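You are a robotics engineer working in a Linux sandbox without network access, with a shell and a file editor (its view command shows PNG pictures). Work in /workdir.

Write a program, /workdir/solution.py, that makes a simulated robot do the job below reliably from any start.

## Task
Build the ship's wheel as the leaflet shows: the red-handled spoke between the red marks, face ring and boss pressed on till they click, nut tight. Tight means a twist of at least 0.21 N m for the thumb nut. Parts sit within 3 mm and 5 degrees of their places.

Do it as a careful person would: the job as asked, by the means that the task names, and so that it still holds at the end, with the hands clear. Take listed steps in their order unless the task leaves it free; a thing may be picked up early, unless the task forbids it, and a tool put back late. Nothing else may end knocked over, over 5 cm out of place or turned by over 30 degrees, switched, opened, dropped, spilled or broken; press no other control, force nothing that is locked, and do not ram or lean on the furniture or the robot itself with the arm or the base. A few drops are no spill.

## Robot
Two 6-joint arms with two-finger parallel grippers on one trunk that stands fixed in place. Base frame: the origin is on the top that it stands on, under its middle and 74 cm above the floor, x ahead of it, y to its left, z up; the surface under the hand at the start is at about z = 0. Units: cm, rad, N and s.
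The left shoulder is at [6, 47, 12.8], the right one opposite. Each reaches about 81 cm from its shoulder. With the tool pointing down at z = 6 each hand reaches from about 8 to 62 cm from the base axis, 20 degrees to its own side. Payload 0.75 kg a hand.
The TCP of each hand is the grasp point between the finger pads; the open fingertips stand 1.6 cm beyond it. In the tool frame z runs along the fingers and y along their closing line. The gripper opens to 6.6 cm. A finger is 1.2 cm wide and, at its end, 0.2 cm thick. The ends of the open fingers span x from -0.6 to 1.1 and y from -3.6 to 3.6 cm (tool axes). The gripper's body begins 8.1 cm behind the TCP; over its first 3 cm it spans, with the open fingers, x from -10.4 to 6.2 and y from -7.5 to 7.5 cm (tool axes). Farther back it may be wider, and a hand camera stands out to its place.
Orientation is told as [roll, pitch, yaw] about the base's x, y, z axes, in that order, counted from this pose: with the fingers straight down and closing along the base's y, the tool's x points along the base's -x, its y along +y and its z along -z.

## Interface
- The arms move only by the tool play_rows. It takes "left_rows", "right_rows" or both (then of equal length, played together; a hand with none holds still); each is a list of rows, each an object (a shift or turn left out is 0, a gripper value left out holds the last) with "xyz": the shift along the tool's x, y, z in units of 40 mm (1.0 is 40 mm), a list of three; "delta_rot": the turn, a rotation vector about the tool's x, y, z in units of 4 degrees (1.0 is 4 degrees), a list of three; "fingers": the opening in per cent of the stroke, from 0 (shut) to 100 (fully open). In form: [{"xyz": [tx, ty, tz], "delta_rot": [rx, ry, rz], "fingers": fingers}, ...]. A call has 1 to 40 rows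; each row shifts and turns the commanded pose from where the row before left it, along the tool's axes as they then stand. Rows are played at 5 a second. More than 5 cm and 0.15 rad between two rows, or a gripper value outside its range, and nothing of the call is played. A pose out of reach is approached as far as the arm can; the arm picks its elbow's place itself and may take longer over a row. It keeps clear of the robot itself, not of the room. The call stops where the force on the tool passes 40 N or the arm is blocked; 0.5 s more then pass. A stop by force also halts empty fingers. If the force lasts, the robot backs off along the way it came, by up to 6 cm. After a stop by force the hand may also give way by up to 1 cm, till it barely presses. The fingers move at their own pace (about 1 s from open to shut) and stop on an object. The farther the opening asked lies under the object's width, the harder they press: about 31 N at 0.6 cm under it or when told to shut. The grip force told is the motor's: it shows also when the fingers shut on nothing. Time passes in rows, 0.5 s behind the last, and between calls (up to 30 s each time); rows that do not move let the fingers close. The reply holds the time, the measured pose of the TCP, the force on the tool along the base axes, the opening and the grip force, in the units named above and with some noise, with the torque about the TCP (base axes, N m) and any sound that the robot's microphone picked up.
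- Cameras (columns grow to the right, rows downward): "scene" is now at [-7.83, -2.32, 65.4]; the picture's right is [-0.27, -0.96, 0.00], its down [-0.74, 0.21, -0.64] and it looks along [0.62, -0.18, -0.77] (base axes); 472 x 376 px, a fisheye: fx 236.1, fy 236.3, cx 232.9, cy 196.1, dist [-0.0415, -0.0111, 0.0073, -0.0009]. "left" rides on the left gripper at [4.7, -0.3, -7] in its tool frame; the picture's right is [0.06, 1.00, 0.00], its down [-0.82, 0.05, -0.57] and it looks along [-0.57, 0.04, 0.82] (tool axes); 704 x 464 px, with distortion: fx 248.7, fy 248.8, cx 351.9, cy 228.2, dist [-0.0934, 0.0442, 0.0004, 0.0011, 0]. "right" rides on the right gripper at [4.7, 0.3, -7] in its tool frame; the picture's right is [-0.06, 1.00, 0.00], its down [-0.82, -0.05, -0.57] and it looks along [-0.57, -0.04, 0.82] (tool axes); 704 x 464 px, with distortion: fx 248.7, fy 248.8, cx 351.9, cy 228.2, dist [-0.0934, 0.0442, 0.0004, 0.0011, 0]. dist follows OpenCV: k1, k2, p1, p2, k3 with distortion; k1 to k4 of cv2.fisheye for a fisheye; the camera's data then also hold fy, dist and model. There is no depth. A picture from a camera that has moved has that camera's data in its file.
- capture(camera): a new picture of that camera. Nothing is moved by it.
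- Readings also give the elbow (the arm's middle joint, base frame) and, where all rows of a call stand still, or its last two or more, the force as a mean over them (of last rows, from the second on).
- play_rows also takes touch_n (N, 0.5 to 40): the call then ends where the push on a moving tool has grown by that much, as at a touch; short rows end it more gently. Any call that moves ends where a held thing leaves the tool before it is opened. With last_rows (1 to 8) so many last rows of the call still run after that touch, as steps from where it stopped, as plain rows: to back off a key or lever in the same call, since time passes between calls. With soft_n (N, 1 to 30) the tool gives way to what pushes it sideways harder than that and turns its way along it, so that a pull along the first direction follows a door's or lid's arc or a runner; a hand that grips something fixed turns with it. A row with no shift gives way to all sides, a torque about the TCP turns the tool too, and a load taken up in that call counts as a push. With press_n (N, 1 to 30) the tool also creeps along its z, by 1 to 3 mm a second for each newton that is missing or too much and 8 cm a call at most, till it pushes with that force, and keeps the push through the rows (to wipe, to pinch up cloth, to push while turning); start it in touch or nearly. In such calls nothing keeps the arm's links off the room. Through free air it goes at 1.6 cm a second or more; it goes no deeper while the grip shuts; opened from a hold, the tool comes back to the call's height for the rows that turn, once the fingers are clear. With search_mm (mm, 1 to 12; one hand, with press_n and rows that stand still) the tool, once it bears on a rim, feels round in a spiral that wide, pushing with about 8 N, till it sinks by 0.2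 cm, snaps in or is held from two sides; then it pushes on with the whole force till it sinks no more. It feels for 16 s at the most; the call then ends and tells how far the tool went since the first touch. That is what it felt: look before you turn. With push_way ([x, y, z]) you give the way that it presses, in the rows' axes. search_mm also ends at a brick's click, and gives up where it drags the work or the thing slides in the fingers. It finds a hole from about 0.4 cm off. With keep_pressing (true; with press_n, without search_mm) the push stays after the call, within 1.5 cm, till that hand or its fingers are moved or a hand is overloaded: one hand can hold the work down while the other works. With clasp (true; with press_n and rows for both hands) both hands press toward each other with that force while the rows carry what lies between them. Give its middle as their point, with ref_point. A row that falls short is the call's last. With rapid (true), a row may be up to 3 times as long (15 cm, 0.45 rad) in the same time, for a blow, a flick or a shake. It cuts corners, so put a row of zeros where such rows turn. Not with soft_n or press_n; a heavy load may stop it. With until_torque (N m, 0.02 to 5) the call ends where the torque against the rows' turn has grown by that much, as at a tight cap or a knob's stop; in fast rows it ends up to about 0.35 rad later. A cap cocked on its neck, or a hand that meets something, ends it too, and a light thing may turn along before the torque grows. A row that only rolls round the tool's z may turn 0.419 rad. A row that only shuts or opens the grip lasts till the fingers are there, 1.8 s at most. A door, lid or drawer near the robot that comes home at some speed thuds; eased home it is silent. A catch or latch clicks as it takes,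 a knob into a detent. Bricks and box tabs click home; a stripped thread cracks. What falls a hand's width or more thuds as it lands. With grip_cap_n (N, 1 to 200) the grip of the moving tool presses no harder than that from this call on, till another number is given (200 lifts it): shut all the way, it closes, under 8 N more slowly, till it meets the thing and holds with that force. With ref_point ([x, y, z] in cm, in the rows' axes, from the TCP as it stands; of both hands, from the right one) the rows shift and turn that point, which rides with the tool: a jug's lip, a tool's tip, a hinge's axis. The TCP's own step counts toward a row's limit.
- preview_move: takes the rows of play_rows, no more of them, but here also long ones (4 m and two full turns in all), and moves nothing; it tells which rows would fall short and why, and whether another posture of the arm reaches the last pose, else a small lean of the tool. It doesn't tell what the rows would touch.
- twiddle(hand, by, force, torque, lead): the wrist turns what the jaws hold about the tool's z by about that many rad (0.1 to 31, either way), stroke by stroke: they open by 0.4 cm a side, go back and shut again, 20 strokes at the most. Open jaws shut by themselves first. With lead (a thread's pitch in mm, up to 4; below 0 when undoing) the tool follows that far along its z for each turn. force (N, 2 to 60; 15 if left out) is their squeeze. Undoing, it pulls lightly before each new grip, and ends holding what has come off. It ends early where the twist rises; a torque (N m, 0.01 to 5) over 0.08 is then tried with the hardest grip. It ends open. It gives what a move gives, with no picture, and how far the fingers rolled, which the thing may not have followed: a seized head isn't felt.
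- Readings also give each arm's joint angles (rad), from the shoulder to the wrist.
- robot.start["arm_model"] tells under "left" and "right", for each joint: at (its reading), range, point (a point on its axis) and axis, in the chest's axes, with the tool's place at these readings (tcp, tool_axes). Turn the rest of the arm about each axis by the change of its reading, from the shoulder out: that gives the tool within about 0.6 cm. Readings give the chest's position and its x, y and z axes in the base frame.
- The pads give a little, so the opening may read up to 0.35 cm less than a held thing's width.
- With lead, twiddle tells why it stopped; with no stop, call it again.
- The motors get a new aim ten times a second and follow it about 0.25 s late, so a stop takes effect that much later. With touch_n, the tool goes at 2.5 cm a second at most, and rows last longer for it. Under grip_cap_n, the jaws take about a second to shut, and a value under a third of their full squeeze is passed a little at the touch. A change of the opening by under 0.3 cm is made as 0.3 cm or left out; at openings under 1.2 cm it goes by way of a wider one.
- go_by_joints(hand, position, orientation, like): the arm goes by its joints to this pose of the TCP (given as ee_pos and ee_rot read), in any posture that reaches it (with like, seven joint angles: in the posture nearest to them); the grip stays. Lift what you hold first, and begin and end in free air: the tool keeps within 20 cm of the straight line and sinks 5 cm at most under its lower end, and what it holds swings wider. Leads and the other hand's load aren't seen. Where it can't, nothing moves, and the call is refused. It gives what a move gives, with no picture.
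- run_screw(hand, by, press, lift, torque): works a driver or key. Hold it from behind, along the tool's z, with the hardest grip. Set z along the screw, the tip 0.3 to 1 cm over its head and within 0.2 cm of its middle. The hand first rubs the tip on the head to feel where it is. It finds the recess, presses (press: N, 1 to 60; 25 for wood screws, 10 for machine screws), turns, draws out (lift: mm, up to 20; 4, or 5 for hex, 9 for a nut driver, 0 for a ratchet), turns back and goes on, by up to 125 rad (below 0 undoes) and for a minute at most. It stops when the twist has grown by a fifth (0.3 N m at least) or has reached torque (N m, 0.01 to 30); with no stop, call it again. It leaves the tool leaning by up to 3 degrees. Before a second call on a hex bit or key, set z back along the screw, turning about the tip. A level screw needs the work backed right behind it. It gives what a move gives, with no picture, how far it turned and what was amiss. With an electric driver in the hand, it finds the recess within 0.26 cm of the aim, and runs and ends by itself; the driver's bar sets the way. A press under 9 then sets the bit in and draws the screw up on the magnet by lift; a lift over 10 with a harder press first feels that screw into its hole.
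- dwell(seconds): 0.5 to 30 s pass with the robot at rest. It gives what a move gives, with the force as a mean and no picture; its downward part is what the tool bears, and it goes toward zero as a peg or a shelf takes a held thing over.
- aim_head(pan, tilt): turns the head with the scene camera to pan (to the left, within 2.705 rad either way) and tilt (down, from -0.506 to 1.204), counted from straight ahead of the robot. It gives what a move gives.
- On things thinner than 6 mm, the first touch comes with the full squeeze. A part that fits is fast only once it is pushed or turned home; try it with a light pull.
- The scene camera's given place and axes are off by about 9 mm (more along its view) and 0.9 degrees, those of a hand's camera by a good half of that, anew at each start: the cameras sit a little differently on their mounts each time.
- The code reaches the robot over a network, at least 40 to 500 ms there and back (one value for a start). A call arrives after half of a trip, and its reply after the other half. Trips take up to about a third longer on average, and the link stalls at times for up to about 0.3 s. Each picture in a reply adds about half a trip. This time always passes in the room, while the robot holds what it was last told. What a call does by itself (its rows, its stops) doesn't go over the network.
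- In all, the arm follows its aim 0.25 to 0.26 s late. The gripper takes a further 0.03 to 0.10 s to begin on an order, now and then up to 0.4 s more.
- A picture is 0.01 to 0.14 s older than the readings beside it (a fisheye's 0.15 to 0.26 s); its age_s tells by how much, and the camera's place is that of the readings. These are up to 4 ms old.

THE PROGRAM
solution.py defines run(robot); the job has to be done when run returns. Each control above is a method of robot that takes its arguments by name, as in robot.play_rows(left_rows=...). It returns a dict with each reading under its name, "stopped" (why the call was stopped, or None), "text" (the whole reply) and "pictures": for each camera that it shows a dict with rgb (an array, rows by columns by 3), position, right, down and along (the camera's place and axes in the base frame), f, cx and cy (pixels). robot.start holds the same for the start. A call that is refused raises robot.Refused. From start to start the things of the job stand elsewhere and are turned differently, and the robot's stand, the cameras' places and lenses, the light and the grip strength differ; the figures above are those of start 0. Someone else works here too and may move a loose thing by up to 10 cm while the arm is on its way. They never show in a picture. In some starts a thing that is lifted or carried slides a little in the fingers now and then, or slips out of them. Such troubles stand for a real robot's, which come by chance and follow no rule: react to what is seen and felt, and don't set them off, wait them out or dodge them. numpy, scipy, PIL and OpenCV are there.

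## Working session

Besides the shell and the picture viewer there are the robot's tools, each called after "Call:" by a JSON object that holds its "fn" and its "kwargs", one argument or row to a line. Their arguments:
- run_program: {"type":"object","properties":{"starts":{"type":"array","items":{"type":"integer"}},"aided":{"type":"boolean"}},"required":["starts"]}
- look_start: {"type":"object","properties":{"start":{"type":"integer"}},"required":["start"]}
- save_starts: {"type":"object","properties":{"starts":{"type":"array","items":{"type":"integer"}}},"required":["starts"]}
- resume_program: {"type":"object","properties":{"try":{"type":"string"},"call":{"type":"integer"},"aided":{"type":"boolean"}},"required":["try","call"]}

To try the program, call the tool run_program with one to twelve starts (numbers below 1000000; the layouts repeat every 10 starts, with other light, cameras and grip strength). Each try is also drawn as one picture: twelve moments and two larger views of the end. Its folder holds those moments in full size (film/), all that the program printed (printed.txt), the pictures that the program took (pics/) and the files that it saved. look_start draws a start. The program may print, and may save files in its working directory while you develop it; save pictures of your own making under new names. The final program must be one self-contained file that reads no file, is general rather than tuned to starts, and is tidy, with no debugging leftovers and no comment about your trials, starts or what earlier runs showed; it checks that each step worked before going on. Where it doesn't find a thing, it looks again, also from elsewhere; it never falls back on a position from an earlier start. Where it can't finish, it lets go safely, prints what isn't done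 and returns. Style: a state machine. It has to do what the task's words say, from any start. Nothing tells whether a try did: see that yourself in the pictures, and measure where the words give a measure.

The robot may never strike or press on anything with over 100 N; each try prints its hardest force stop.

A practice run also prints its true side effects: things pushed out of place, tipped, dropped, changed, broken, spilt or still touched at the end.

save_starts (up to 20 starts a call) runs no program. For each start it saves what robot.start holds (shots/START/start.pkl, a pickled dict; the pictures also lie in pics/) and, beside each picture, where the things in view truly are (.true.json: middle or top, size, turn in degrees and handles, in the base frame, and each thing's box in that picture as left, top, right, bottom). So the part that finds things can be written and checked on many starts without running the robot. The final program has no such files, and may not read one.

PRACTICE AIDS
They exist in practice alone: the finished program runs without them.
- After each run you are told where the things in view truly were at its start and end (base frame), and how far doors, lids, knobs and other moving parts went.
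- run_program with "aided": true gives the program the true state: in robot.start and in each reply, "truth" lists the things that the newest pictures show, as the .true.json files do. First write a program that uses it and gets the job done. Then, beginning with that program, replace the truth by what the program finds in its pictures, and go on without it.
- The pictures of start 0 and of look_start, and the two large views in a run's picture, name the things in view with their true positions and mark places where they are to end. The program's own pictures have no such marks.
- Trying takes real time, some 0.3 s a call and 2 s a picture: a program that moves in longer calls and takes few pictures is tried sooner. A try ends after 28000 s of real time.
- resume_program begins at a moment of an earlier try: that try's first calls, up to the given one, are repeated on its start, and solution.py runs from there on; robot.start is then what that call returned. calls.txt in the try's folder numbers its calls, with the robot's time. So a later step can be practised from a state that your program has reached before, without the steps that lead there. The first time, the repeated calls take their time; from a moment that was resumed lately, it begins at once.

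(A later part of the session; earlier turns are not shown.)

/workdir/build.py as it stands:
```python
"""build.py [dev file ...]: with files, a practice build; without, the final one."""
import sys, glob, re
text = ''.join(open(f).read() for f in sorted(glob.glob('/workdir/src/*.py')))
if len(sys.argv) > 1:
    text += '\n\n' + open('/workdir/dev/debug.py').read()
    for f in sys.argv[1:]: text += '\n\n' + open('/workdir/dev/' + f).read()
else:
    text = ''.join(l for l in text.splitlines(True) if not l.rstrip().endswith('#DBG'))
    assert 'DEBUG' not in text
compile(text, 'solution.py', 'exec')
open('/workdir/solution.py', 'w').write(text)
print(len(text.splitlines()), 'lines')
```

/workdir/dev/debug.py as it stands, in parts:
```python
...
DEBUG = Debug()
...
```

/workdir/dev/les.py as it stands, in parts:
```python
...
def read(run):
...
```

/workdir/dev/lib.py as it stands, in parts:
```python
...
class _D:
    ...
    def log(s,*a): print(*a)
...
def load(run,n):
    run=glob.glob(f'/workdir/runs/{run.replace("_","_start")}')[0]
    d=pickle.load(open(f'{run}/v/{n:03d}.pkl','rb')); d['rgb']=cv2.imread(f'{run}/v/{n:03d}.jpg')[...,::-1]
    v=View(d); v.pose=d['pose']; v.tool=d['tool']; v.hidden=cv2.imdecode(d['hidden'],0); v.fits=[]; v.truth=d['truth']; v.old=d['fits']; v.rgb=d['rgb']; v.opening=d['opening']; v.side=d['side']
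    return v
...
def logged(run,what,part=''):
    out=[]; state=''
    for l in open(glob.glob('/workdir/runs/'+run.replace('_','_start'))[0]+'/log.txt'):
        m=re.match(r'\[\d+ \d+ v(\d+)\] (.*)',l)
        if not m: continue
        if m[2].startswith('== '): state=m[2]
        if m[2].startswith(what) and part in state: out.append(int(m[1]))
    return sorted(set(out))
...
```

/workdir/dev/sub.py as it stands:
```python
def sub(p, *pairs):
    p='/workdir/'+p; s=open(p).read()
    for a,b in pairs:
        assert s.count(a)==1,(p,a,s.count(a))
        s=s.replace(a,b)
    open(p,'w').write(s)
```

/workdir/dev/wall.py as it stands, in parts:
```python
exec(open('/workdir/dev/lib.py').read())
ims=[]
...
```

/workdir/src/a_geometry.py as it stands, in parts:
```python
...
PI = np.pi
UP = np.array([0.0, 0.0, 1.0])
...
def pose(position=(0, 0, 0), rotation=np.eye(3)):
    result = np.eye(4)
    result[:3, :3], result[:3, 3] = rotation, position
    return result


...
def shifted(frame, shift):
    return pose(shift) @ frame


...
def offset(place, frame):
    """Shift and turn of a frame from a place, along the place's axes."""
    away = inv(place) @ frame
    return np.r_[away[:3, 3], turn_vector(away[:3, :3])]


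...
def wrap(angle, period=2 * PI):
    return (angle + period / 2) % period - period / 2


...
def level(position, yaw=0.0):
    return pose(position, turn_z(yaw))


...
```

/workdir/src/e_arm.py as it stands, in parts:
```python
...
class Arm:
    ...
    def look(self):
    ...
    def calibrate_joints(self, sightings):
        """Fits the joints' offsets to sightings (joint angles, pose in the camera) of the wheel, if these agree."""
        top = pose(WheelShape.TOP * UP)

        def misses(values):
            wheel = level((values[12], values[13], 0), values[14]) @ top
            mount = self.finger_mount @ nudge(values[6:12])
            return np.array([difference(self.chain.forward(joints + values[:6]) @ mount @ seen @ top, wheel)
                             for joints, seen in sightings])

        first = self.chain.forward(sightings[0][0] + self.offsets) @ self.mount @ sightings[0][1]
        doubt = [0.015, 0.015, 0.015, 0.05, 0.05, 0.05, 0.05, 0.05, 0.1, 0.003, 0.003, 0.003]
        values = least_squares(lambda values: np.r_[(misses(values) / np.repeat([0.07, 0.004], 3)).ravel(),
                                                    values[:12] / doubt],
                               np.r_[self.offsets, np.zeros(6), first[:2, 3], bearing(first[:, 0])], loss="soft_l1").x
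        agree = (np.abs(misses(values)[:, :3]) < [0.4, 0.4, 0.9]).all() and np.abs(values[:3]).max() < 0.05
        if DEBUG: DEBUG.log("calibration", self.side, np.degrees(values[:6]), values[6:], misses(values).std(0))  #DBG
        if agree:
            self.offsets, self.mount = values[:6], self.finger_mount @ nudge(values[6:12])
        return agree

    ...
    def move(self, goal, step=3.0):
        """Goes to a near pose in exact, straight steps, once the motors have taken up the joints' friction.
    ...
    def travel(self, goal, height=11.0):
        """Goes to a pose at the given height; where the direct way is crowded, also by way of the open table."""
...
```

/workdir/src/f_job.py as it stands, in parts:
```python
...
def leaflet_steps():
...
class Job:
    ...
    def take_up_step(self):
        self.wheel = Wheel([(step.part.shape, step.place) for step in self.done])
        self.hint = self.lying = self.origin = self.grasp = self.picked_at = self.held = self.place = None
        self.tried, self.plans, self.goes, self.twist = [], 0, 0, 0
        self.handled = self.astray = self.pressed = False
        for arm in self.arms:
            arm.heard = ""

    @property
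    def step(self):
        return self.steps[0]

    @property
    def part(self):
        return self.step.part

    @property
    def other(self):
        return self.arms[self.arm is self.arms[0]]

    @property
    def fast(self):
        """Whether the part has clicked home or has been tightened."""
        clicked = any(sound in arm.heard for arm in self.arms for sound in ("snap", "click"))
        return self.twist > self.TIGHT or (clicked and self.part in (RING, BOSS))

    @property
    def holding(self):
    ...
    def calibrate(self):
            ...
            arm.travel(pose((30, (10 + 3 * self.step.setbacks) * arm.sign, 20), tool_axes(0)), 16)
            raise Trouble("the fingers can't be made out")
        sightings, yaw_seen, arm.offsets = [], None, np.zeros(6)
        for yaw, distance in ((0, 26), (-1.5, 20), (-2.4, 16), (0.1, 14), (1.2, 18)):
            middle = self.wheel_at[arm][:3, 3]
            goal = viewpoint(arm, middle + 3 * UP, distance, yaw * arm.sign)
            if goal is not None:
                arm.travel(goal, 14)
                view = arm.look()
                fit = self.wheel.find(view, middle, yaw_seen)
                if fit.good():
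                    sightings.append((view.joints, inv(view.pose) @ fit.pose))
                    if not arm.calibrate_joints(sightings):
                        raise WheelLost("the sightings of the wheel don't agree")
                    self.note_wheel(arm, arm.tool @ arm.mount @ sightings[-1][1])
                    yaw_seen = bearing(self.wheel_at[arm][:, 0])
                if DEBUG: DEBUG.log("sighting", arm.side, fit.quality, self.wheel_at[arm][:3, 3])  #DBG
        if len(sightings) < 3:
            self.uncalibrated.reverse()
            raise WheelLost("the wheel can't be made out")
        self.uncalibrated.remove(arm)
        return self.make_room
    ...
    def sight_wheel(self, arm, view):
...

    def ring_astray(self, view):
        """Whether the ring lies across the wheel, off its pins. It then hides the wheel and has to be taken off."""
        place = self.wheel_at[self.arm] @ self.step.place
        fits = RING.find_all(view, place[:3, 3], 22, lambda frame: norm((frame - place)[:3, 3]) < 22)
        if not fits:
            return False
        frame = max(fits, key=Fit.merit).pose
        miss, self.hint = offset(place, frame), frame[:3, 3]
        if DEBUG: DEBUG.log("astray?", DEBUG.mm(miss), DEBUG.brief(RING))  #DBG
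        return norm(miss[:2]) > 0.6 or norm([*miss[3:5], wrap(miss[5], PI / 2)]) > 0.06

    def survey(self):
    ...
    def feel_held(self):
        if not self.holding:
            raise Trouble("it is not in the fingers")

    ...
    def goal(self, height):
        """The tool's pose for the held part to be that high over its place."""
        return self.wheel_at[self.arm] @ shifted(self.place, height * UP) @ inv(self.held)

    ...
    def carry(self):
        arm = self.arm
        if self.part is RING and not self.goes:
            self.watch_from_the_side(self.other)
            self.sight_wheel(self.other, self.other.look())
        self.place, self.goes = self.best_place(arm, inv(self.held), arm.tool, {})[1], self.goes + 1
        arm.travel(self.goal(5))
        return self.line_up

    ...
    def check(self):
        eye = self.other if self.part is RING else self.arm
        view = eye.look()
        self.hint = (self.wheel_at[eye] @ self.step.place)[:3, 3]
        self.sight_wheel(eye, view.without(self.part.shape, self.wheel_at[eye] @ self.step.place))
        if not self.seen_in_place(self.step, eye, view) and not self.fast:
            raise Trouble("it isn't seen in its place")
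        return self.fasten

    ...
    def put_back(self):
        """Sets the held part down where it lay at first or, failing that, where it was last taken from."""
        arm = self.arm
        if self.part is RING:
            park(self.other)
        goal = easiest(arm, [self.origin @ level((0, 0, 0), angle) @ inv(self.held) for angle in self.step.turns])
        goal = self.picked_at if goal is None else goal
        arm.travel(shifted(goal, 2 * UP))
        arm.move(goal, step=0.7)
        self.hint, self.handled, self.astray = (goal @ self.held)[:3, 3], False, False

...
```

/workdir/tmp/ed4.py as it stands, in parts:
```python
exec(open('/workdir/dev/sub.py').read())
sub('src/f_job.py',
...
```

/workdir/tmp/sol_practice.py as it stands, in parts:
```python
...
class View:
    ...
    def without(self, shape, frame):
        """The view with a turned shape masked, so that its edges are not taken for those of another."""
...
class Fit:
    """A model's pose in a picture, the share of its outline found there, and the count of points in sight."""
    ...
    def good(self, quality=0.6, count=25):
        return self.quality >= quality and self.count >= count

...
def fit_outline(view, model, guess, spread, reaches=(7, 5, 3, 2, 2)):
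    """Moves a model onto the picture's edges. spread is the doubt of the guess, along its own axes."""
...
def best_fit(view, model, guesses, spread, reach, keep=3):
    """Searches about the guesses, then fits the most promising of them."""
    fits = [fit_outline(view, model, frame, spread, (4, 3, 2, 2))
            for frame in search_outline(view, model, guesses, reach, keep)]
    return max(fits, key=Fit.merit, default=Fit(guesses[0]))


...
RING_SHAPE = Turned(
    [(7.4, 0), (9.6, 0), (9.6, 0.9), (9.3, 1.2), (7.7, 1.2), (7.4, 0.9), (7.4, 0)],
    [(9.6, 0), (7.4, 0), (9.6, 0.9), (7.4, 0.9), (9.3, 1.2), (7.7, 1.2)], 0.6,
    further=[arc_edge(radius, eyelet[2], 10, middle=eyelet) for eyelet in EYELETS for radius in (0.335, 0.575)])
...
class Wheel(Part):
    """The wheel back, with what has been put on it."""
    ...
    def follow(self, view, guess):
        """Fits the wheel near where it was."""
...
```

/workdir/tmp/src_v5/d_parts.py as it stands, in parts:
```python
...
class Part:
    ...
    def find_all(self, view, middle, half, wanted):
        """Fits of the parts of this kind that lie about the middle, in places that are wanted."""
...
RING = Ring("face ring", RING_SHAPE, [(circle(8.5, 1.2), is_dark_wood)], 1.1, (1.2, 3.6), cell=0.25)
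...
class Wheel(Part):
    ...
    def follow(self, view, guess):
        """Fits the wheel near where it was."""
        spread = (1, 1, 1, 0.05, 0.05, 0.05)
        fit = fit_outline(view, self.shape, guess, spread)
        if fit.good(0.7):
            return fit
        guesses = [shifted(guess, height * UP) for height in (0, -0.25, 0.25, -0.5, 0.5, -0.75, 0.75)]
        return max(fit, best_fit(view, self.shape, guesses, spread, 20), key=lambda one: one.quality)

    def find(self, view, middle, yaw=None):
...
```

```bash
cd /workdir && export OMP_NUM_THREADS=1 OPENBLAS_NUM_THREADS=1 && cp -r src tmp/src_v6 && sed -n 296,306p src/f_job.py && cat dev/lg.sh && dev/lg.sh 038_57 82 96 'step|path' | cut -c1-220 | head -60; cat dev/debug.py | head -80
```

```text
            arm = self.arms[int(target[1] + 8 * self.step.side > 0)]
            goal = viewpoint(arm, target, 30, 0, 0.2)
            if goal is None:
                continue
            self.use(arm)
            arm.set_opening(Arm.STROKE)
            arm.travel(goal)
            fits = self.part.find_all(arm.look(), target, 20, self.to_be_had)
            if DEBUG: DEBUG.log("found", [(round(float(f.quality), 2), f.pose[:3, 3].round(1).tolist()) for f in fits[:6]])  #DBG
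            if fits:
                self.note_lying(max(fits, key=lambda fit: fit.merit() / (1 + len(self.tries_at(fit.pose)))).pose)
#!/bin/bash
# lg.sh RUN FROM TO : log lines between two views
awk -v a=$2 -v b=$3 '{match($0,/v[0-9]+\]/); v=substr($0,RSTART+1,RLENGTH-2)+0; if(RSTART&&v>=a&&v<=b) print}' /workdir/runs/${1/_/_start}/log.txt | grep -v -E "${4:-wheel 0|slid\?}" | cut -c1-190
[654 771 v82] wheel 0.84 499 [58.  49.8  0.3  0.4 -0.3 -0.8] T[23.6, 8.6, 3.1] -20/0
[654 771 v82] in place? red-handled spoke 0.81 232 [ 1.2 -0.6 -1.4  0.   1.   0.1] T[2.8, 7.4, 2.6] -20/90
[654 771 v82] in place? spoke 0.795 234 [ 1.4 -0.6 -1.   0.   0.9  0.2] T[-3.3, 7.2, 2.6] 25/90
[654 771 v82] in place? spoke 0.829 129 [-0.1  0.4 -0.3  0.   0.  -0. ] T[-7.3, 2.6, 2.6] 70/90
[654 771 v82] in place? spoke 0.74 127 [-0.2  0.5 -0.2  0.  -0.  -0. ] T[-7.0, -3.4, 2.6] 115/90
[654 771 v82] in place? spoke 0.939 230 [ 0.4 -0.1 -2.8  0.   1.1  0.4] T[-2.6, -7.5, 2.6] 161/90
[654 771 v82] in place? spoke 0.883 231 [ 1.3  0.8 -2.  -0.   1.8 -0.4] T[3.4, -7.3, 2.6] -155/90
[654 771 v82] in place? spoke 0.82 239 [ 0.7 -0.3 -0.4 -0.   2.   0.5] T[7.5, -2.8, 2.6] -110/90
[654 771 v82] in place? spoke 0.714 84 [-0.1 -0.5 -0.2 -0.  -0.   0. ] T[7.1, 3.2, 2.6] -65/90
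[654 771 v82] == make_room face ring 4 right
[660 782 v83] wheel 0.83 430 [ 0.3 -0.9  0.8 -0.1  0.2 -0.1] T[23.6, 8.6, 3.1] -20/0
[676 798 v83] == survey face ring 4 right
[686 809 v84] wheel 0.608 599 [ 2.7 11.3 -1.   0.2 -0.1  0.6] T[26.7, 2.2, 3.1] -12/0
[686 809 v84] in place? red-handled spoke 0.286 210 [-1.3  3.8 -1.6  0.  -1.2 -0.8] T[1.6, 7.7, 2.6] -12/90
[686 809 v84] in place? spoke 0.307 238 [-0.   3.3 -3.3  0.   0.1 -0.3] T[-4.3, 6.6, 2.6] 34/90
[686 809 v84] in place? spoke 0.253 174 [-1.1  3.3  0.6  0.  -0.8  0.1] T[-7.7, 1.6, 2.6] 78/90
[686 809 v84] in place? spoke 0.254 177 [ 0.   0.2 -0.  -0.  -0.  -0. ] T[-6.6, -4.2, 2.6] 122/90
[686 809 v84] in place? spoke 0.4 230 [ 0.4  3.5 -1.1 -0.  -0.3 -0.9] T[-1.8, -7.7, 2.6] 168/90
[686 809 v84] in place? spoke 0.398 123 [-1.7  3.7  3.3  0.  -0.  -1.6] T[4.2, -6.7, 2.6] -148/90
[686 809 v84] in place? spoke 0.374 238 [-0.9  4.7  0.2  0.  -0.2 -1.6] T[7.7, -1.6, 2.6] -102/90
[686 809 v84] in place? spoke 0.307 238 [-1.4  4.9 -2.4  0.  -1.  -0.9] T[6.5, 4.2, 2.6] -57/90
[691 817 v85] wheel 0.641 580 [-0.4 -0.1 -0.2 -0.4  0.3  0.4] T[26.7, 2.2, 3.1] -12/0
[691 817 v85] in place? red-handled spoke 0.359 237 [ 0.9  3.1 -0.2  0.  -1.3 -1.2] T[1.6, 7.7, 2.6] -12/90
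[691 817 v85] in place? spoke 0.395 238 [ 1.6  4.3 -7.9  0.   0.4  2. ] T[-4.3, 6.6, 2.6] 34/90
[691 817 v85] in place? spoke 0.272 151 [ 0.   5.   0.5 -0.  -0.3  1.2] T[-7.7, 1.6, 2.6] 78/90
[691 817 v85] in place? spoke 0.29 231 [-0.1  0.1 -0.  -0.   0.   0. ] T[-6.6, -4.2, 2.6] 122/90
[691 817 v85] in place? spoke 0.418 146 [ 0.5  2.9 -0.9 -0.  -0.4 -1.3] T[-1.8, -7.7, 2.6] 168/90
[691 817 v85] in place? spoke 0.403 176 [-1.5  3.3  1.7 -0.   0.5 -2. ] T[4.2, -6.7, 2.6] -148/90
[691 817 v85] in place? spoke 0.366 238 [ 1.2  4.4 -1.9  0.  -0.9 -2.1] T[7.7, -1.6, 2.6] -102/90
[691 817 v85] in place? spoke 0.526 116 [-1.9  4.3  6.4  0.  -0.1  2.8] T[6.5, 4.2, 2.6] -57/90
[696 825 v86] wheel 0.862 588 [ 0.1 -0.1 -0.3  0.1 -0.3  6.8] T[26.7, 2.2, 3.1] -12/0
[696 825 v86] in place? red-handled spoke 0.622 193 [ 0.1 -0.3 -0.1  0.   0.   0.1] T[1.6, 7.7, 2.6] -12/90
[696 825 v86] in place? spoke 0.67 179 [-1.4 -0.4  2.  -0.   1.   1.3] T[-4.3, 6.6, 2.6] 34/90
[696 825 v86] in place? spoke 0.761 238 [-1.1  0.8 -0.1 -0.   1.4 -0. ] T[-7.7, 1.6, 2.6] 78/90
[696 825 v86] in place? spoke 0.777 175 [-1.6  0.1  1.2 -0.   1.5 -0.7] T[-6.6, -4.2, 2.6] 122/90
[696 825 v86] in place? spoke 0.797 237 [ 0.3 -0.6 -0.1 -0.   1.4 -0.5] T[-1.8, -7.7, 2.6] 168/90
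[696 825 v86] in place? spoke 0.772 237 [ 0.1  0.1  1.3 -0.   2.2 -1.2] T[4.2, -6.7, 2.6] -148/90
[696 825 v86] in place? spoke 0.857 98 [ 0.1  0.3  0.3 -0.   1.2 -0.7] T[7.7, -1.6, 2.6] -102/90
[696 825 v86] in place? spoke 0.815 238 [-1.6 -0.3  0.1  0.   1.9  0.5] T[6.5, 4.2, 2.6] -57/90
[696 825 v86] == make_room face ring 4 right
[696 825 v86] == find_part face ring 4 right
[702 834 v87] found [(0.71, [35.5, -27.9, 1.4]), (0.71, [35.5, -27.9, 1.4])]
[702 834 v87] == plan_grasp face ring 4 right
[702 834 v87] grasp right -0.455 [ 0.  0. -1.] 0.0
[702 834 v87] == approach face ring 4 right
[707 839 v88] lying 0.842 449 [ 35.526 -27.79    1.504] [-0.4  0.7  0.6 -0.1 -0.1  0.1]
[714 846 v89] lying 0.937 205 [ 35.453 -27.799   1.463] [-0.2 -0.7 -0.4 -0.  -0.   0.1]
[714 846 v89] == grip face ring 4 right
[722 854 v89] gripped 1.97 [ 0.   1.  -0.1 -0.  -0.1 -0.2]
[724 856 v89] == carry face ring 4 right
[730 862 v90] wheel 0.637 598 [-1.4 19.2 -0.6 -0.5 -0.1  0.2] T[26.7, 2.2, 3.1] -12/0
[737 872 v90] == line_up face ring 4 right
[739 872 v92] held 0.849 397 [-0.4  1.6 -2.  -0.2  0.   6.6]
[739 872 v92] wheel 0.651 407 [ 1.4  1.4 -1.2  0.2 -0.2 -0.5] T[26.7, 2.2, 3.1] -12/0
[739 872 v92]   off [-1.4 -1.5 47.5  0.1  0.5  7.3] T[0.0, -0.2, 8.6] -102/0
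[744 876 v94] held 0.814 457 [ 1.1  1.1 -1.8 -0.4 -0.1  7. ]
[744 876 v94] wheel 0.722 255 [ 0.6  0.1  0.4  0.  -0.3 -0.3] T[26.7, 2.2, 3.1] -12/0
[744 876 v94]   off [-1.6  1.9 10.7  0.3  0.6  0.6] T[-0.3, -0.1, 4.9] -109/0
[748 879 v96] held 0.814 458 [ 1.2  2.6  0.  -0.  -0.3  7.2]
[748 879 v96] wheel 0.683 268 [ 0.1  0.1 -0.1 -0.1 -0.1 -0.4] T[26.7, 2.2, 3.1] -12/0
import pickle, time, os
np.set_printoptions(precision=3, suppress=True, linewidth=220)
class Spy:
    def __init__(s, robot):
        s.r = robot; s.start = robot.start; s.Refused = robot.Refused; s.n = 0; s.t = robot.start.get('time', 0); s.truth = robot.start.get('truth')
    def __getattr__(s, name):
        def call(**k):
            brief = {a: (len(b) if a.endswith('rows') and isinstance(b, list) else b) for a, b in k.items() if a not in ('like', 'position', 'orientation')}
            try: r = getattr(s.r, name)(**k)
            except s.Refused as e:
                DEBUG.log('REFUSED', name, brief, e); raise
            s.n += 1; s.t = r.get('time', s.t); s.truth = r.get('truth') or s.truth
            if name == 'capture': s.rgb = r['pictures'][k['camera']]
            extra = {a: b for a, b in r.items() if not a.startswith(('left_', 'right_', 'chest', 'head', 'left joints', 'right joints')) and a not in ('time', 'text', 'pictures', 'truth', 'taken') and b is not None}
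            h = k.get('hand') or ('left' if 'left_rows' in k else 'right')
            print(s.n, s.t, name, brief, *([r[h + '_ee_pos'], 'F', r[h + '_ft_force'], 'M', r[h + '_moment'], r[h + '_opening'], r[h + '_grip_force']] if h + '_ee_pos' in r else []), extra or '', file=DEBUG.calls, flush=True)
            extra.pop('stops so far', None)
            if extra: DEBUG.log('   >>', name, str(extra)[:300])
            return r
        return call
class Debug:
    def __init__(s):
        s.f = open('log.txt', 'w'); s.calls = open('mycalls.txt', 'w'); s.les = open('lessons.txt', 'w'); s.k = 0; s.robot = None; os.makedirs('v', exist_ok=True); s.pending = None
    def wrap(s, robot):
        s.robot = Spy(robot); return s.robot
    def log(s, *a):
        print('[%d %.0f v%d]' % (s.robot.n, s.robot.t, s.k), *[np.round(x, 3) if isinstance(x, (float, np.floating)) else x for x in a], file=s.f, flush=True)
    def view(s, arm, view):
        s.flush(); s.k += 1; view.number = s.k; view.fits = []; pic = s.robot.rgb
        cv2.imwrite('v/%03d.jpg' % s.k, pic['rgb'][..., ::-1], [1, 95])
        s.pending = (view, dict({a: b for a, b in pic.items() if a != 'rgb'}, pose=view.pose.copy(), tool=view.tool, hidden=cv2.imencode('.png', view.hidden)[1], side=arm and arm.side, opening=arm and arm.opening, truth=s.robot.truth))
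        s.flush()
    def flush(s):
        if s.pending: pickle.dump(dict(s.pending[1], fits=s.pending[0].fits), open('v/%03d.pkl' % s.pending[0].number, 'wb'))
    def fit(s, view, frame, points, found, name):
        if hasattr(view, 'fits'): view.fits.append((name, frame, view.project(carry(frame, points)).astype(np.float16), found))
    def step(s, arm, goal, change):
        print(s.robot.n, arm.side[0], (change * 1000).round(0), ((arm.joints - goal) * 1000).round(0), (10 * difference(arm.chain.forward(arm.joints), arm.chain.forward(goal))[:3]).round(1), '|', *goal.round(3), s.job.arm.opening, s.now, file=s.les, flush=True)
    def true(s, name):
        return [t for t in (s.robot.truth or []) if t['name'] == name]
DEBUG = Debug()
def _mm(six): return np.r_[six[:3] * 10, np.degrees(six[3:])].round(1)
def _brief(part, step=None):
    name = {'boss': 'red boss', 'red-handled spoke': 'red handled spoke'}.get(part.name, part.name); w = DEBUG.true('wheel back')
    T = DEBUG.true(name)
    if name == 'spoke' and w: T = [t for t in T if norm(np.subtract(t['centre'], w[0]['centre'])) < 13 and abs(wrap(np.radians(t['yaw'] - w[0]['yaw']) - bearing((step or DEBUG.job.step).place[:, 0]))) < .35]
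    return ' '.join('T%s %d/%d' % (np.round(np.array(t['centre']) - ([*w[0]['centre'][:2], 0] if w and name != 'wheel back' else 0), 1).tolist(), t['yaw'], t['tilt']) for t in T)
def _state(job, state):
    DEBUG.job = job; DEBUG.now = state.__name__; DEBUG.log('==', state.__name__, job.part.name if job.steps else '', len(job.steps), job.arm.side)
DEBUG.mm, DEBUG.brief, DEBUG.state = _mm, _brief, _state
def _trouble(job, trouble):
    DEBUG.log('!! TROUBLE', trouble)
    try:
        r = job.robot.r.capture(camera='scene'); DEBUG.robot.n += 1
        cv2.imwrite('v/%03d_scene.jpg' % DEBUG.k, r['pictures']['scene']['rgb'][..., ::-1], [1, 95])
        name = {'boss': 'red boss', 'red-handled spoke': 'red handled spoke'}.get(job.part.name, job.part.name)
        DEBUG.log('   truth', [(t['centre'], t['yaw'], t['tilt']) for t in r.get('truth') or [] if t['name'] in (name, 'wheel back')])
    except Exception as e: DEBUG.log('   no scene', e)
DEBUG.trouble = _trouble

def _path(arm, path):
    c = [arm.crowding(j) for j in path]
    if max(c) > .5: DEBUG.log('CROWDED', arm.side, round(max(c), 1), np.argmax(c), len(c), arm.chain.forward(path[np.argmax(c)])[:3, 3].round(), path[np.argmax(c)])
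DEBUG.path = _path
```

```bash
cd /workdir && export OMP_NUM_THREADS=1 OPENBLAS_NUM_THREADS=1 && cat > dev/yawtest.py <<'EOF'
exec(open('/workdir/dev/lib.py').read())
import sys
steps=leaflet_steps()
def cases(run):
    state=''
    for l in open(glob.glob('/workdir/runs/'+run.replace('_','_start'))[0]+'/log.txt'):
        m=re.match(r'\[\d+ \d+ v(\d+)\] (.*)',l)
        if not m: continue
        if m[2].startswith('== '): state=m[2].split()
        if m[2].startswith('wheel ') and (state[1] in ('survey','check') or (state[1]=='carry')): yield int(m[1]), 12-int(state[-2]), state[1], float(m[2].split()[1])
def new_follow(self, view, guess):
    spread = (1, 1, 1, 0.05, 0.05, 0.05)
    fit = fit_outline(view, self.shape, guess, spread)
    if not fit.good(0.7):
        guesses = [shifted(guess, height * UP) for height in (0, -0.25, 0.25, -0.5, 0.5, -0.75, 0.75)]
        fit = max(fit, best_fit(view, self.shape, guesses, spread, 20), key=lambda one: one.quality)
    if not fit.good(0.8):
        turned = best_fit(view, self.shape, [fit.pose @ level((0, 0, 0), k * 0.05) for k in range(-7, 8) if abs(k)>0], spread, 2, 2)
        fit = turned if turned.quality > fit.quality + 0.03 else fit
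    return fit
rng=np.random.default_rng(0)
res=[]
for run in sys.argv[1:]:
    cs=list(cases(run))
    for n,done,state,q in [cs[i] for i in sorted(rng.choice(len(cs),min(8,len(cs)),replace=False))]:
        v=load(run,n); w=Wheel([(s.part.shape,s.place) for s in steps[:done]])
        fr=[f for f in v.old if f[0]=='WheelShape']
        if not fr: continue
        ref=new_follow(w,v,max(fr,key=lambda f:f[3].mean())[1])
        line=f'{run} v{n} {done} {state} q {q:.2f} ref {ref.quality:.2f} |'
        for d in (0.05,-0.12,0.2,-0.3):
            g=ref.pose@level((0.2,-0.1,0),d)
            t=time.time(); a=w.follow(v,g); t1=time.time(); b=new_follow(w,v,g); t2=time.time()
            ea,eb=(np.degrees(offset(ref.pose,x.pose)[5]) for x in (a,b))
            res.append((abs(ea)>1,abs(eb)>1,a.quality,b.quality,t1-t,t2-t1))
            line+=f' {ea:5.1f}({a.quality:.2f})>{eb:5.1f}({b.quality:.2f})'
        print(line)
print(np.mean(res,0))
EOF
python3 dev/yawtest.py 038_57 037_100 036_101 038_50 038_53
```

```text
038_57 v20 0 check q 0.82 ref 0.74 |   2.3(0.63)> -0.1(0.78)  -6.9(0.55)> -0.3(0.72)   9.8(0.48)>  0.3(0.77) -16.8(0.47)>  0.3(0.77)
038_57 v28 1 check q 0.83 ref 0.78 |   2.5(0.61)>  0.0(0.78)  -6.3(0.49)> -0.0(0.77)   9.3(0.51)>  0.0(0.78) -17.9(0.46)> -0.3(0.75)
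038_57 v34 2 check q 0.77 ref 0.74 |   0.3(0.71)>  0.3(0.71)  -6.4(0.51)> -0.4(0.75)  11.2(0.38)> -0.3(0.77) -17.3(0.37)> -0.1(0.74)
038_57 v65 7 check q 0.85 ref 0.79 |   2.5(0.57)> -0.0(0.77)  -6.5(0.40)> -0.0(0.79)  10.9(0.36)> -0.0(0.79) -17.6(0.51)> -0.0(0.77)
038_57 v66 8 survey q 0.85 ref 0.84 |   0.0(0.84)>  0.0(0.84)  -6.8(0.62)> -0.0(0.84)   8.9(0.56)> -0.0(0.84) -16.5(0.48)>  0.0(0.84)
038_57 v84 8 survey q 0.61 ref 0.86 |   0.1(0.87)>  0.1(0.87)  -6.9(0.62)> -0.0(0.86)   9.1(0.55)>  0.1(0.86) -16.9(0.51)>  0.1(0.86)
038_57 v86 8 survey q 0.86 ref 0.86 |   0.0(0.86)>  0.0(0.86)  -6.9(0.59)> -0.0(0.87)   8.9(0.55)>  0.0(0.86) -16.9(0.49)>  0.0(0.86)
038_57 v141 8 check q 0.83 ref 0.58 |   2.3(0.51)>  2.3(0.51)  -6.9(0.44)> -0.4(0.49)  11.4(0.51)> 11.4(0.51) -16.9(0.50)>  0.2(0.59)
037_100 v51 3 check q 0.83 ref 0.80 |   2.7(0.57)> -0.0(0.80)  -6.5(0.51)> -0.4(0.63)   9.8(0.41)>  0.5(0.65) -17.0(0.44)> -0.0(0.77)
037_100 v64 5 check q 0.85 ref 0.81 |   2.0(0.60)> -0.0(0.81)  -6.3(0.54)>  0.0(0.81)  12.1(0.50)>  0.0(0.81) -17.9(0.47)> -0.0(0.80)
037_100 v70 6 check q 0.81 ref 0.75 |   2.5(0.50)> -0.0(0.73)  -6.9(0.42)> -1.0(0.59)  10.5(0.44)> -0.7(0.61) -16.9(0.40)>  0.0(0.71)
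037_100 v92 8 check q 0.84 ref 0.60 |   2.1(0.55)>  2.1(0.55)  -6.7(0.50)>  1.9(0.53)  12.5(0.49)> 12.5(0.49) -16.2(0.50)>-16.2(0.50)
037_100 v93 8 check q 0.87 ref 0.57 |   2.0(0.56)>  2.0(0.56)  -6.0(0.52)> -6.0(0.52)  11.6(0.52)> 11.6(0.52) -16.5(0.50)>  0.1(0.53)
037_100 v101 9 check q 0.80 ref 0.65 |   3.0(0.62)>  2.2(0.61)  -5.9(0.59)>  0.0(0.63)  12.3(0.58)>  0.0(0.64) -16.3(0.55)>  0.0(0.64)
037_100 v119 10 check q 0.71 ref 0.68 |   1.9(0.63)> -0.0(0.68)  -8.1(0.63)>  0.0(0.68)  10.6(0.60)> -0.0(0.68) -16.9(0.62)>  0.0(0.69)
037_100 v126 11 check q 0.75 ref 0.67 |   3.7(0.63)>  3.7(0.63)  -6.0(0.61)> -0.0(0.67)  11.0(0.62)> -0.0(0.67) -16.6(0.56)> -1.6(0.64)
036_101 v21 0 check q 0.84 ref 0.77 |   2.6(0.55)> -0.0(0.76)  -6.5(0.46)> -0.6(0.63)  11.4(0.49)>  0.0(0.75) -16.9(0.42)>  0.0(0.77)
036_101 v27 1 check q 0.77 ref 0.75 |   2.5(0.54)> -0.1(0.77)  -8.1(0.56)> -0.5(0.62)   9.6(0.45)> -0.1(0.78) -16.9(0.43)>  0.0(0.74)
036_101 v34 2 check q 0.86 ref 0.81 |   2.6(0.58)> -0.0(0.81)  -6.9(0.59)> -0.7(0.64)  11.5(0.47)>  1.1(0.49) -16.9(0.41)>  0.0(0.78)
036_101 v54 5 check q 0.88 ref 0.83 |   2.5(0.55)> -0.1(0.83)  -7.1(0.56)> -0.5(0.64)  10.7(0.51)> -0.1(0.82) -17.1(0.53)>  0.0(0.83)
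036_101 v71 8 survey q 0.83 ref 0.84 |   0.1(0.83)>  0.1(0.83)  -6.9(0.60)> -0.0(0.84)   8.8(0.53)> -0.0(0.84) -16.7(0.51)>  0.0(0.84)
036_101 v75 8 carry q 0.89 ref 0.88 |   0.0(0.88)>  0.0(0.88)  -6.9(0.63)>  0.0(0.88)   9.2(0.59)>  0.0(0.88) -19.3(0.55)>  0.0(0.88)
036_101 v89 9 survey q 0.75 ref 0.74 |   1.4(0.65)> -0.0(0.74)  -6.2(0.61)>  0.0(0.74)   9.7(0.55)>  0.0(0.74) -16.8(0.53)>  0.0(0.75)
036_101 v116 10 check q 0.70 ref 0.64 |   2.5(0.58)>  0.0(0.65)  -6.5(0.56)> -0.1(0.64)  11.4(0.53)>  0.2(0.66) -17.3(0.58)>  0.2(0.66)
038_50 v49 4 check q 0.84 ref 0.81 |   2.6(0.62)> -0.0(0.81)  -6.8(0.56)>  1.4(0.59)  11.0(0.50)> -0.0(0.80) -17.0(0.48)>  0.0(0.83)
038_50 v71 7 check q 0.79 ref 0.75 |   2.8(0.52)> -0.1(0.66)  -6.9(0.54)> -0.2(0.69)  11.3(0.48)> -0.0(0.75) -16.7(0.47)>  0.0(0.75)
038_50 v72 8 survey q 0.84 ref 0.84 |   0.0(0.84)>  0.0(0.84)  -6.9(0.57)> -0.0(0.84)   8.8(0.55)>  0.0(0.84) -16.5(0.49)>  0.0(0.85)
038_50 v76 8 survey q 0.85 ref 0.85 |   0.0(0.85)>  0.0(0.85)  -6.8(0.60)>  0.2(0.85)   8.9(0.53)> -0.0(0.85) -16.6(0.50)> -0.0(0.85)
038_50 v77 8 survey q 0.86 ref 0.85 |   0.2(0.82)>  0.1(0.84)  -6.6(0.61)>  0.0(0.85)   9.4(0.51)>  0.0(0.84) -16.8(0.48)>  0.0(0.85)
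038_50 v89 8 check q 0.85 ref 0.59 |   2.3(0.52)>  2.3(0.52)  -7.1(0.48)>  1.4(0.52)  11.4(0.50)> 11.4(0.50) -17.3(0.51)>-17.3(0.51)
038_50 v119 10 check q 0.76 ref 0.73 |   2.8(0.69)> -0.0(0.73)  -6.0(0.66)> -0.0(0.74)  10.1(0.64)>  0.1(0.73) -16.4(0.62)>  0.0(0.73)
038_50 v128 11 check q 0.76 ref 0.70 |   2.3(0.66)> -0.0(0.70)  -6.1(0.65)>  0.0(0.70)  11.4(0.61)>  0.0(0.70) -17.0(0.59)>  0.0(0.70)
038_53 v42 3 check q 0.81 ref 0.78 |   2.5(0.59)> -0.0(0.77)  -6.5(0.55)> -0.0(0.77)   9.5(0.47)>  0.3(0.74) -17.5(0.49)>  0.3(0.77)
038_53 v72 8 survey q 0.83 ref 0.83 |   0.0(0.84)>  0.1(0.83)  -6.8(0.64)>  0.0(0.84)   8.9(0.54)>  0.0(0.83) -17.7(0.48)>  0.0(0.83)
038_53 v95 8 check q 0.76 ref 0.54 |   0.7(0.54)>  0.7(0.54)  -6.9(0.46)> -6.9(0.46)  11.4(0.44)>  0.4(0.48) -17.3(0.45)>  0.4(0.49)
038_53 v100 9 survey q 0.77 ref 0.76 |   0.0(0.76)>  0.0(0.76)  -6.4(0.64)> -0.0(0.76)   9.1(0.60)>  0.0(0.76) -17.4(0.56)>  0.0(0.76)
038_53 v101 9 survey q 0.86 ref 0.83 |   0.0(0.83)>  0.0(0.83)  -6.2(0.71)> -0.0(0.83)  10.5(0.69)> -0.0(0.83) -17.2(0.65)> -0.0(0.82)
038_53 v113 9 check q 0.79 ref 0.65 |   1.8(0.58)> -1.7(0.62)  -7.1(0.57)>  1.7(0.61)  10.6(0.57)> -0.0(0.65) -18.2(0.55)> -1.7(0.61)
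038_53 v117 10 survey q 0.77 ref 0.74 |   1.8(0.71)> -0.0(0.74)  -6.2(0.68)> -0.0(0.74)  10.2(0.66)> -0.0(0.74) -17.5(0.66)>  0.0(0.74)
038_53 v138 11 survey q 0.69 ref 0.67 |   1.8(0.62)>  0.0(0.66)  -6.1(0.58)>  0.0(0.66)  10.8(0.57)>  0.0(0.66) -16.9(0.57)>  0.0(0.66)
[0.92 0.14 0.56 0.73 0.29 0.5 ]
```

```bash
cd /workdir && export OMP_NUM_THREADS=1 OPENBLAS_NUM_THREADS=1 && python3 - <<'EOF'
exec(open('/workdir/dev/sub.py').read())
sub('dev/yawtest.py',("""        turned = best_fit(view, self.shape, [fit.pose @ level((0, 0, 0), k * 0.05) for k in range(-7, 8) if abs(k)>0], spread, 2, 2)
""","""        turned = best_fit(view, self.shape, [fit.pose @ level((0, 0, 0), k * 0.04) for k in range(-9, 10)], spread, 6, 2)
        turned = fit_outline(view, self.shape, turned.pose, spread)
"""),("for n,done,state,q in [","for n,done,state,q in [c for c in ["),("replace=False))]:","replace=False))] if not (c[1]==8 and c[2]=='check')]:"))
EOF
python3 dev/yawtest.py 038_57 037_100 036_101 038_50 038_53
```

```text
038_57 v20 0 check q 0.82 ref 0.74 |   2.3(0.63)> -0.1(0.76)  -6.9(0.57)> -0.1(0.78)   9.8(0.48)>  0.1(0.74) -17.3(0.37)> -0.1(0.78)
038_57 v28 1 check q 0.83 ref 0.78 |   2.3(0.61)> -0.0(0.78)  -6.3(0.49)> -0.0(0.78)   9.3(0.51)> -0.0(0.78) -17.9(0.46)> -0.0(0.79)
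038_57 v34 2 check q 0.77 ref 0.74 |   0.3(0.71)>  0.3(0.71)  -7.8(0.55)>  0.0(0.74)  11.2(0.38)> -0.0(0.75) -17.3(0.37)> -0.3(0.78)
038_57 v65 7 check q 0.85 ref 0.79 |   2.5(0.57)>  0.0(0.79)  -6.4(0.60)>  0.0(0.79)  10.9(0.36)>  0.0(0.81) -17.6(0.51)> -0.0(0.78)
038_57 v66 8 survey q 0.85 ref 0.84 |   0.0(0.84)>  0.0(0.84)  -6.8(0.62)> -0.0(0.84)   8.9(0.56)> -0.0(0.84) -16.5(0.48)>  0.0(0.84)
038_57 v84 8 survey q 0.61 ref 0.86 |   0.0(0.87)>  0.0(0.87)  -7.0(0.62)>  0.0(0.86)   9.1(0.56)>  0.0(0.86) -16.9(0.51)> -0.0(0.86)
038_57 v86 8 survey q 0.86 ref 0.86 |   0.0(0.86)>  0.0(0.86)  -6.9(0.59)>  0.0(0.87)   8.9(0.55)> -0.0(0.86) -16.9(0.49)>  0.0(0.86)
037_100 v51 3 check q 0.83 ref 0.80 |   2.7(0.57)>  0.0(0.80)  -6.5(0.51)>  0.0(0.78)   9.7(0.41)>  0.0(0.80) -17.0(0.44)>  0.0(0.80)
037_100 v64 5 check q 0.85 ref 0.81 |   2.0(0.60)> -0.0(0.81)  -6.3(0.53)> -0.0(0.81)  12.1(0.50)> -0.0(0.81) -17.9(0.47)>  0.0(0.81)
037_100 v70 6 check q 0.81 ref 0.75 |   2.5(0.50)> -0.0(0.76)  -6.9(0.42)>  0.0(0.72)  10.5(0.44)>  0.0(0.74) -16.9(0.40)> -0.0(0.72)
037_100 v101 9 check q 0.80 ref 0.65 |   3.0(0.61)>  2.2(0.61)  -5.9(0.59)>  0.0(0.63)  12.3(0.58)>  0.0(0.64) -16.3(0.55)>  0.0(0.63)
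037_100 v119 10 check q 0.71 ref 0.68 |   1.8(0.63)>  0.0(0.68)  -8.1(0.63)>  0.0(0.68)  10.6(0.60)> -0.0(0.68) -16.9(0.62)> -0.0(0.67)
037_100 v126 11 check q 0.75 ref 0.67 |   3.7(0.63)> -0.0(0.68)  -6.0(0.61)> -0.1(0.67)  11.0(0.62)>  0.0(0.66) -16.6(0.56)>  0.0(0.66)
036_101 v21 0 check q 0.84 ref 0.77 |   2.6(0.55)> -0.0(0.77)  -6.5(0.46)>  0.0(0.76)  11.4(0.49)>  0.0(0.78) -16.9(0.42)>  0.0(0.78)
036_101 v27 1 check q 0.77 ref 0.75 |   2.5(0.54)> -0.1(0.78)  -7.0(0.54)> -0.1(0.78)  11.1(0.48)> -0.1(0.77) -16.9(0.43)> -0.1(0.78)
036_101 v34 2 check q 0.86 ref 0.81 |   2.6(0.58)> -0.0(0.81)  -6.9(0.59)>  0.0(0.81)  11.5(0.47)> -0.0(0.81) -16.9(0.40)>  0.0(0.80)
036_101 v54 5 check q 0.88 ref 0.83 |   2.5(0.55)>  0.0(0.83)  -7.1(0.56)> -0.0(0.84)  10.7(0.51)>  0.0(0.83) -17.1(0.53)>  0.0(0.83)
036_101 v71 8 survey q 0.83 ref 0.84 |   0.1(0.83)>  0.1(0.83)  -6.9(0.60)> -0.0(0.84)   8.8(0.53)> -0.0(0.83) -16.7(0.51)> -0.0(0.84)
036_101 v75 8 carry q 0.89 ref 0.88 |   0.0(0.88)>  0.0(0.88)  -6.9(0.63)>  0.0(0.88)   9.2(0.59)>  0.0(0.88) -19.3(0.55)>  0.0(0.87)
036_101 v89 9 survey q 0.75 ref 0.74 |   1.4(0.65)>  0.0(0.74)  -6.3(0.60)>  0.0(0.74)   9.7(0.55)>  0.0(0.74) -16.8(0.53)>  0.0(0.74)
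036_101 v116 10 check q 0.70 ref 0.64 |   2.5(0.58)>  0.0(0.64)  -6.5(0.56)>  0.0(0.65)  11.4(0.53)>  0.0(0.64) -17.3(0.58)>  0.0(0.64)
038_50 v49 4 check q 0.84 ref 0.81 |   2.6(0.62)> -0.0(0.80)  -6.8(0.56)>  0.0(0.82)  11.0(0.51)>  0.0(0.81) -17.0(0.48)>  0.0(0.79)
038_50 v71 7 check q 0.79 ref 0.75 |   2.4(0.58)> -0.0(0.75)  -6.9(0.54)> -0.0(0.75)  11.5(0.44)> -0.0(0.75) -16.7(0.47)> -0.0(0.75)
038_50 v72 8 survey q 0.84 ref 0.84 |   0.0(0.84)>  0.0(0.84)  -6.9(0.57)>  0.0(0.84)   8.8(0.55)> -0.0(0.84) -16.5(0.49)> -0.0(0.85)
038_50 v76 8 survey q 0.85 ref 0.85 |   0.0(0.85)>  0.0(0.85)  -6.8(0.60)> -0.0(0.85)   8.9(0.53)> -0.0(0.85) -16.6(0.50)>  0.0(0.85)
038_50 v77 8 survey q 0.86 ref 0.85 |   0.2(0.82)>  0.1(0.84)  -6.6(0.61)>  0.0(0.85)   9.4(0.50)>  0.0(0.84) -16.8(0.48)>  0.0(0.85)
038_50 v119 10 check q 0.76 ref 0.73 |   2.8(0.69)> -0.0(0.73)  -6.0(0.66)> -0.0(0.73)  10.1(0.64)> -0.0(0.73) -16.4(0.62)> -0.0(0.74)
038_50 v128 11 check q 0.76 ref 0.70 |   2.3(0.66)>  0.0(0.70)  -6.1(0.65)> -0.0(0.70)  11.4(0.61)>  0.0(0.70) -17.0(0.59)> -0.0(0.70)
038_53 v42 3 check q 0.81 ref 0.78 |   2.5(0.59)>  0.0(0.78)  -6.5(0.55)>  0.0(0.78)   9.5(0.49)>  0.0(0.78) -16.8(0.44)> -0.0(0.78)
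038_53 v72 8 survey q 0.83 ref 0.83 |   0.0(0.84)>  0.1(0.83)  -6.8(0.64)>  0.0(0.83)   8.9(0.54)>  0.0(0.83) -17.7(0.48)>  0.0(0.83)
038_53 v100 9 survey q 0.77 ref 0.76 |   0.0(0.76)>  0.0(0.76)  -6.4(0.63)>  0.0(0.76)   9.1(0.60)>  0.0(0.76) -17.4(0.56)>  0.0(0.76)
038_53 v101 9 survey q 0.86 ref 0.83 |   0.0(0.83)>  0.0(0.83)  -6.2(0.71)> -0.0(0.83)  10.5(0.69)> -0.0(0.83) -17.2(0.65)>  0.0(0.83)
038_53 v113 9 check q 0.79 ref 0.65 |   1.7(0.60)> -0.0(0.65)  -7.1(0.57)> -0.0(0.65)  10.6(0.57)>  0.0(0.65) -18.2(0.55)> -0.0(0.64)
038_53 v117 10 survey q 0.77 ref 0.74 |   1.8(0.71)>  1.8(0.71)  -6.2(0.68)>  0.0(0.74)  10.2(0.66)>  0.0(0.74) -17.5(0.66)>  0.0(0.74)
038_53 v138 11 survey q 0.69 ref 0.67 |   1.8(0.62)>  0.0(0.66)  -6.1(0.58)>  0.0(0.66)  10.8(0.57)>  0.0(0.66) -16.9(0.57)>  0.0(0.66)
[0.91 0.01 0.58 0.77 0.3  0.56]
```

```bash
cd /workdir && export OMP_NUM_THREADS=1 OPENBLAS_NUM_THREADS=1 && python3 - <<'EOF'
exec(open('/workdir/dev/sub.py').read())
sub('src/d_parts.py',('''        if fit.good(0.7):
            return fit
        guesses = [shifted(guess, height * UP) for height in (0, -0.25, 0.25, -0.5, 0.5, -0.75, 0.75)]
        return max(fit, best_fit(view, self.shape, guesses, spread, 20), key=lambda one: one.quality)
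''','''        if not fit.good(0.7):
            raised = [shifted(guess, height * UP) for height in (0, -0.25, 0.25, -0.5, 0.5, -0.75, 0.75)]
            fit = max(fit, best_fit(view, self.shape, raised, spread, 20), key=lambda one: one.quality)
        if not fit.good(0.8):
            turned = [fit.pose @ level((0, 0, 0), 0.04 * k) for k in range(-9, 10)]
            other = fit_outline(view, self.shape, best_fit(view, self.shape, turned, spread, 6, 2).pose, spread)
            fit = other if other.good(fit.quality + 0.03) else fit
        return fit
'''))
sub('src/f_job.py',('''    def ring_astray(self, view):
        """Whether the ring lies across the wheel, off its pins. It then hides the wheel and has to be taken off."""
        place = self.wheel_at[self.arm] @ self.step.place
        fits = RING.find_all(view, place[:3, 3], 22, lambda frame: norm((frame - place)[:3, 3]) < 22)
        if not fits:
            return False
        frame = max(fits, key=Fit.merit).pose
        miss, self.hint = offset(place, frame), frame[:3, 3]
        if DEBUG: DEBUG.log("astray?", DEBUG.mm(miss), DEBUG.brief(RING))  #DBG
        return norm(miss[:2]) > 0.6 or norm([*miss[3:5], wrap(miss[5], PI / 2)]) > 0.06
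''','''    def sight_ring(self, view):
        """Masks a ring that lies on the wheel out of a view. Off its pins it is astray and has to be taken off."""
        place = self.wheel_at[self.arm] @ self.step.place
        fits = RING.find_all(view, place[:3, 3], 22, lambda frame: norm((frame - place)[:3, 3]) < 22)
        if not fits:
            return view
        frame = max(fits, key=Fit.merit).pose
        miss, self.hint = offset(place, frame), frame[:3, 3]
        if DEBUG: DEBUG.log("astray?", DEBUG.mm(miss), DEBUG.brief(RING))  #DBG
        self.astray = not self.fast and (norm(miss[:2]) > 0.6 or norm([*miss[3:5], wrap(miss[5], PI / 2)]) > 0.06)
        return view.without(RING_SHAPE, frame)
'''),('''                view = arm.look()
                self.astray = self.part is RING and self.handled and not placed and self.ring_astray(view)
                if self.astray:
                    return self.find_part
                self.sight_wheel(arm, view)
''','''                view, self.astray = arm.look(), False
                bare = self.sight_ring(view) if self.part is RING and self.handled else view
                if self.astray and not placed:
                    return self.find_part
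                self.sight_wheel(arm, bare)
'''),('''        arm = self.arm
        self.feel_held()
        view = arm.look()
        if self.part is RING:
            eye = self.other
            view = eye.look()
            fit = RING.fit(view, [self.wheel_at[eye] @ inv(self.wheel_at[arm]) @ arm.tool @ self.held], 0)
        else:
            eye = arm
            fit =''','''        arm, eye = self.arm, self.eye
        self.feel_held()
        view = eye.look()
        if self.part is RING:
            fit = RING.fit(view, [self.wheel_at[eye] @ inv(self.wheel_at[arm]) @ arm.tool @ self.held], 0)
        else:
            fit ='''),('''        eye = self.other if self.part is RING else self.arm
        view = eye.look()
        self.hint''','''        eye = self.eye
        view = eye.look()
        self.hint'''),('''    @property
    def fast(self):''','''    @property
    def eye(self):
        """The arm that watches the part go onto the wheel; the ring is too wide for the camera of the hand that holds it."""
        return self.other if self.part is RING else self.arm

    @property
    def clearance(self):
        """The height at which the part is carried; the ring may swing down between the fingers."""
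        return 15 if self.part is RING else 11

    @property
    def fast(self):'''),('''        arm.travel(self.goal(5))
''','''        arm.travel(self.goal(5), self.clearance)
'''),('''        arm.travel(shifted(goal, 2 * UP))
        arm.move(goal, step=0.7)
        self.hint, self.handled''','''        arm.travel(shifted(goal, 2 * UP), self.clearance)
        arm.move(goal, step=0.7)
        self.hint, self.handled'''))
EOF
grep -n "astray" src/f_job.py; sed -n '/def survey/,/def tries_at/p' src/f_job.py
```

```text
105:        self.handled = self.astray = self.pressed = False
260:        """Masks a ring that lies on the wheel out of a view. Off its pins it is astray and has to be taken off."""
267:        if DEBUG: DEBUG.log("astray?", DEBUG.mm(miss), DEBUG.brief(RING))  #DBG
268:        self.astray = not self.fast and (norm(miss[:2]) > 0.6 or norm([*miss[3:5], wrap(miss[5], PI / 2)]) > 0.06)
281:                view, self.astray = arm.look(), False
283:                if self.astray and not placed:
433:        return self.set_aside if self.astray else self.carry
664:        self.hint, self.handled, self.astray = (goal @ self.held)[:3, 3], False, False
686:            if self.goes < 3 and not self.astray and not isinstance(self.trouble, WheelLost):
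    def survey(self):
        """Looks the wheel over. Spokes that have left their slots are taken up again."""
        arm = self.arm
        self.use(arm)
        arm.set_opening(Arm.STROKE)
        unseen, placed = [] if len(self.done) > 8 or self.fast else list(self.done), self.fast
        for yaw, distance in ((0, 22), (-1.6, 20), (1.2, 20), (-2.6, 20)):
            goal = viewpoint(arm, self.wheel_at[arm][:3, 3] + 3 * UP, distance, yaw * arm.sign)
            if goal is not None:
                arm.travel(goal, 14)
                view, self.astray = arm.look(), False
                bare = self.sight_ring(view) if self.part is RING and self.handled else view
                if self.astray and not placed:
                    return self.find_part
                self.sight_wheel(arm, bare)
                unseen = [step for step in unseen if not self.seen_in_place(step, arm, view)]
                placed = placed or (self.handled and self.seen_in_place(self.step, arm, view))
                if not unseen and (placed or yaw or not self.handled):
                    break
        if unseen:
            self.done = [step for step in self.done if step not in unseen]
            self.steps = unseen + self.steps
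            self.take_up_step()
            self.hint, self.handled = (self.wheel_at[arm] @ self.step.place)[:3, 3], True
            raise Trouble("it has left its slot")
        return self.fasten if placed else self.make_room

    # Taking a part

    def find_part(self):
        if self.lying is not None:
            self.tried.append((self.lying[:3, 3], (self.lying @ self.grasp)[:3, :3]))
        self.lying, self.grasp = None, pose()
        start = self.LOOKOUTS[int(self.step.side < 0)] if self.hint is None else self.hint
        lookouts = sorted(self.LOOKOUTS, key=lambda target: norm(target - start))
        for target in lookouts if self.hint is None else [np.clip(start, (18, -44, 2), (46, 44, 2))] + lookouts:
            arm = self.arms[int(target[1] + 8 * self.step.side > 0)]
            goal = viewpoint(arm, target, 30, 0, 0.2)
            if goal is None:
                continue
            self.use(arm)
            arm.set_opening(Arm.STROKE)
            arm.travel(goal)
            fits = self.part.find_all(arm.look(), target, 20, self.to_be_had)
            if DEBUG: DEBUG.log("found", [(round(float(f.quality), 2), f.pose[:3, 3].round(1).tolist()) for f in fits[:6]])  #DBG
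            if fits:
                self.note_lying(max(fits, key=lambda fit: fit.merit() / (1 + len(self.tries_at(fit.pose)))).pose)
                self.plans = 0
                return self.plan_grasp
        raise Trouble("it can't be found")

    def tries_at(self, frame):
```

```bash
cd /workdir && python3 build.py full.py && cat dev/full.py && df -h /workdir | tail -1 && du -sh runs
```

```text
1864 lines
def run(robot):
    job = Job(DEBUG.wrap(robot))
    try: job.run()
    finally: DEBUG.flush()
/dev/vda        252G  7.2G   74G   9% /
5.7G	runs
```

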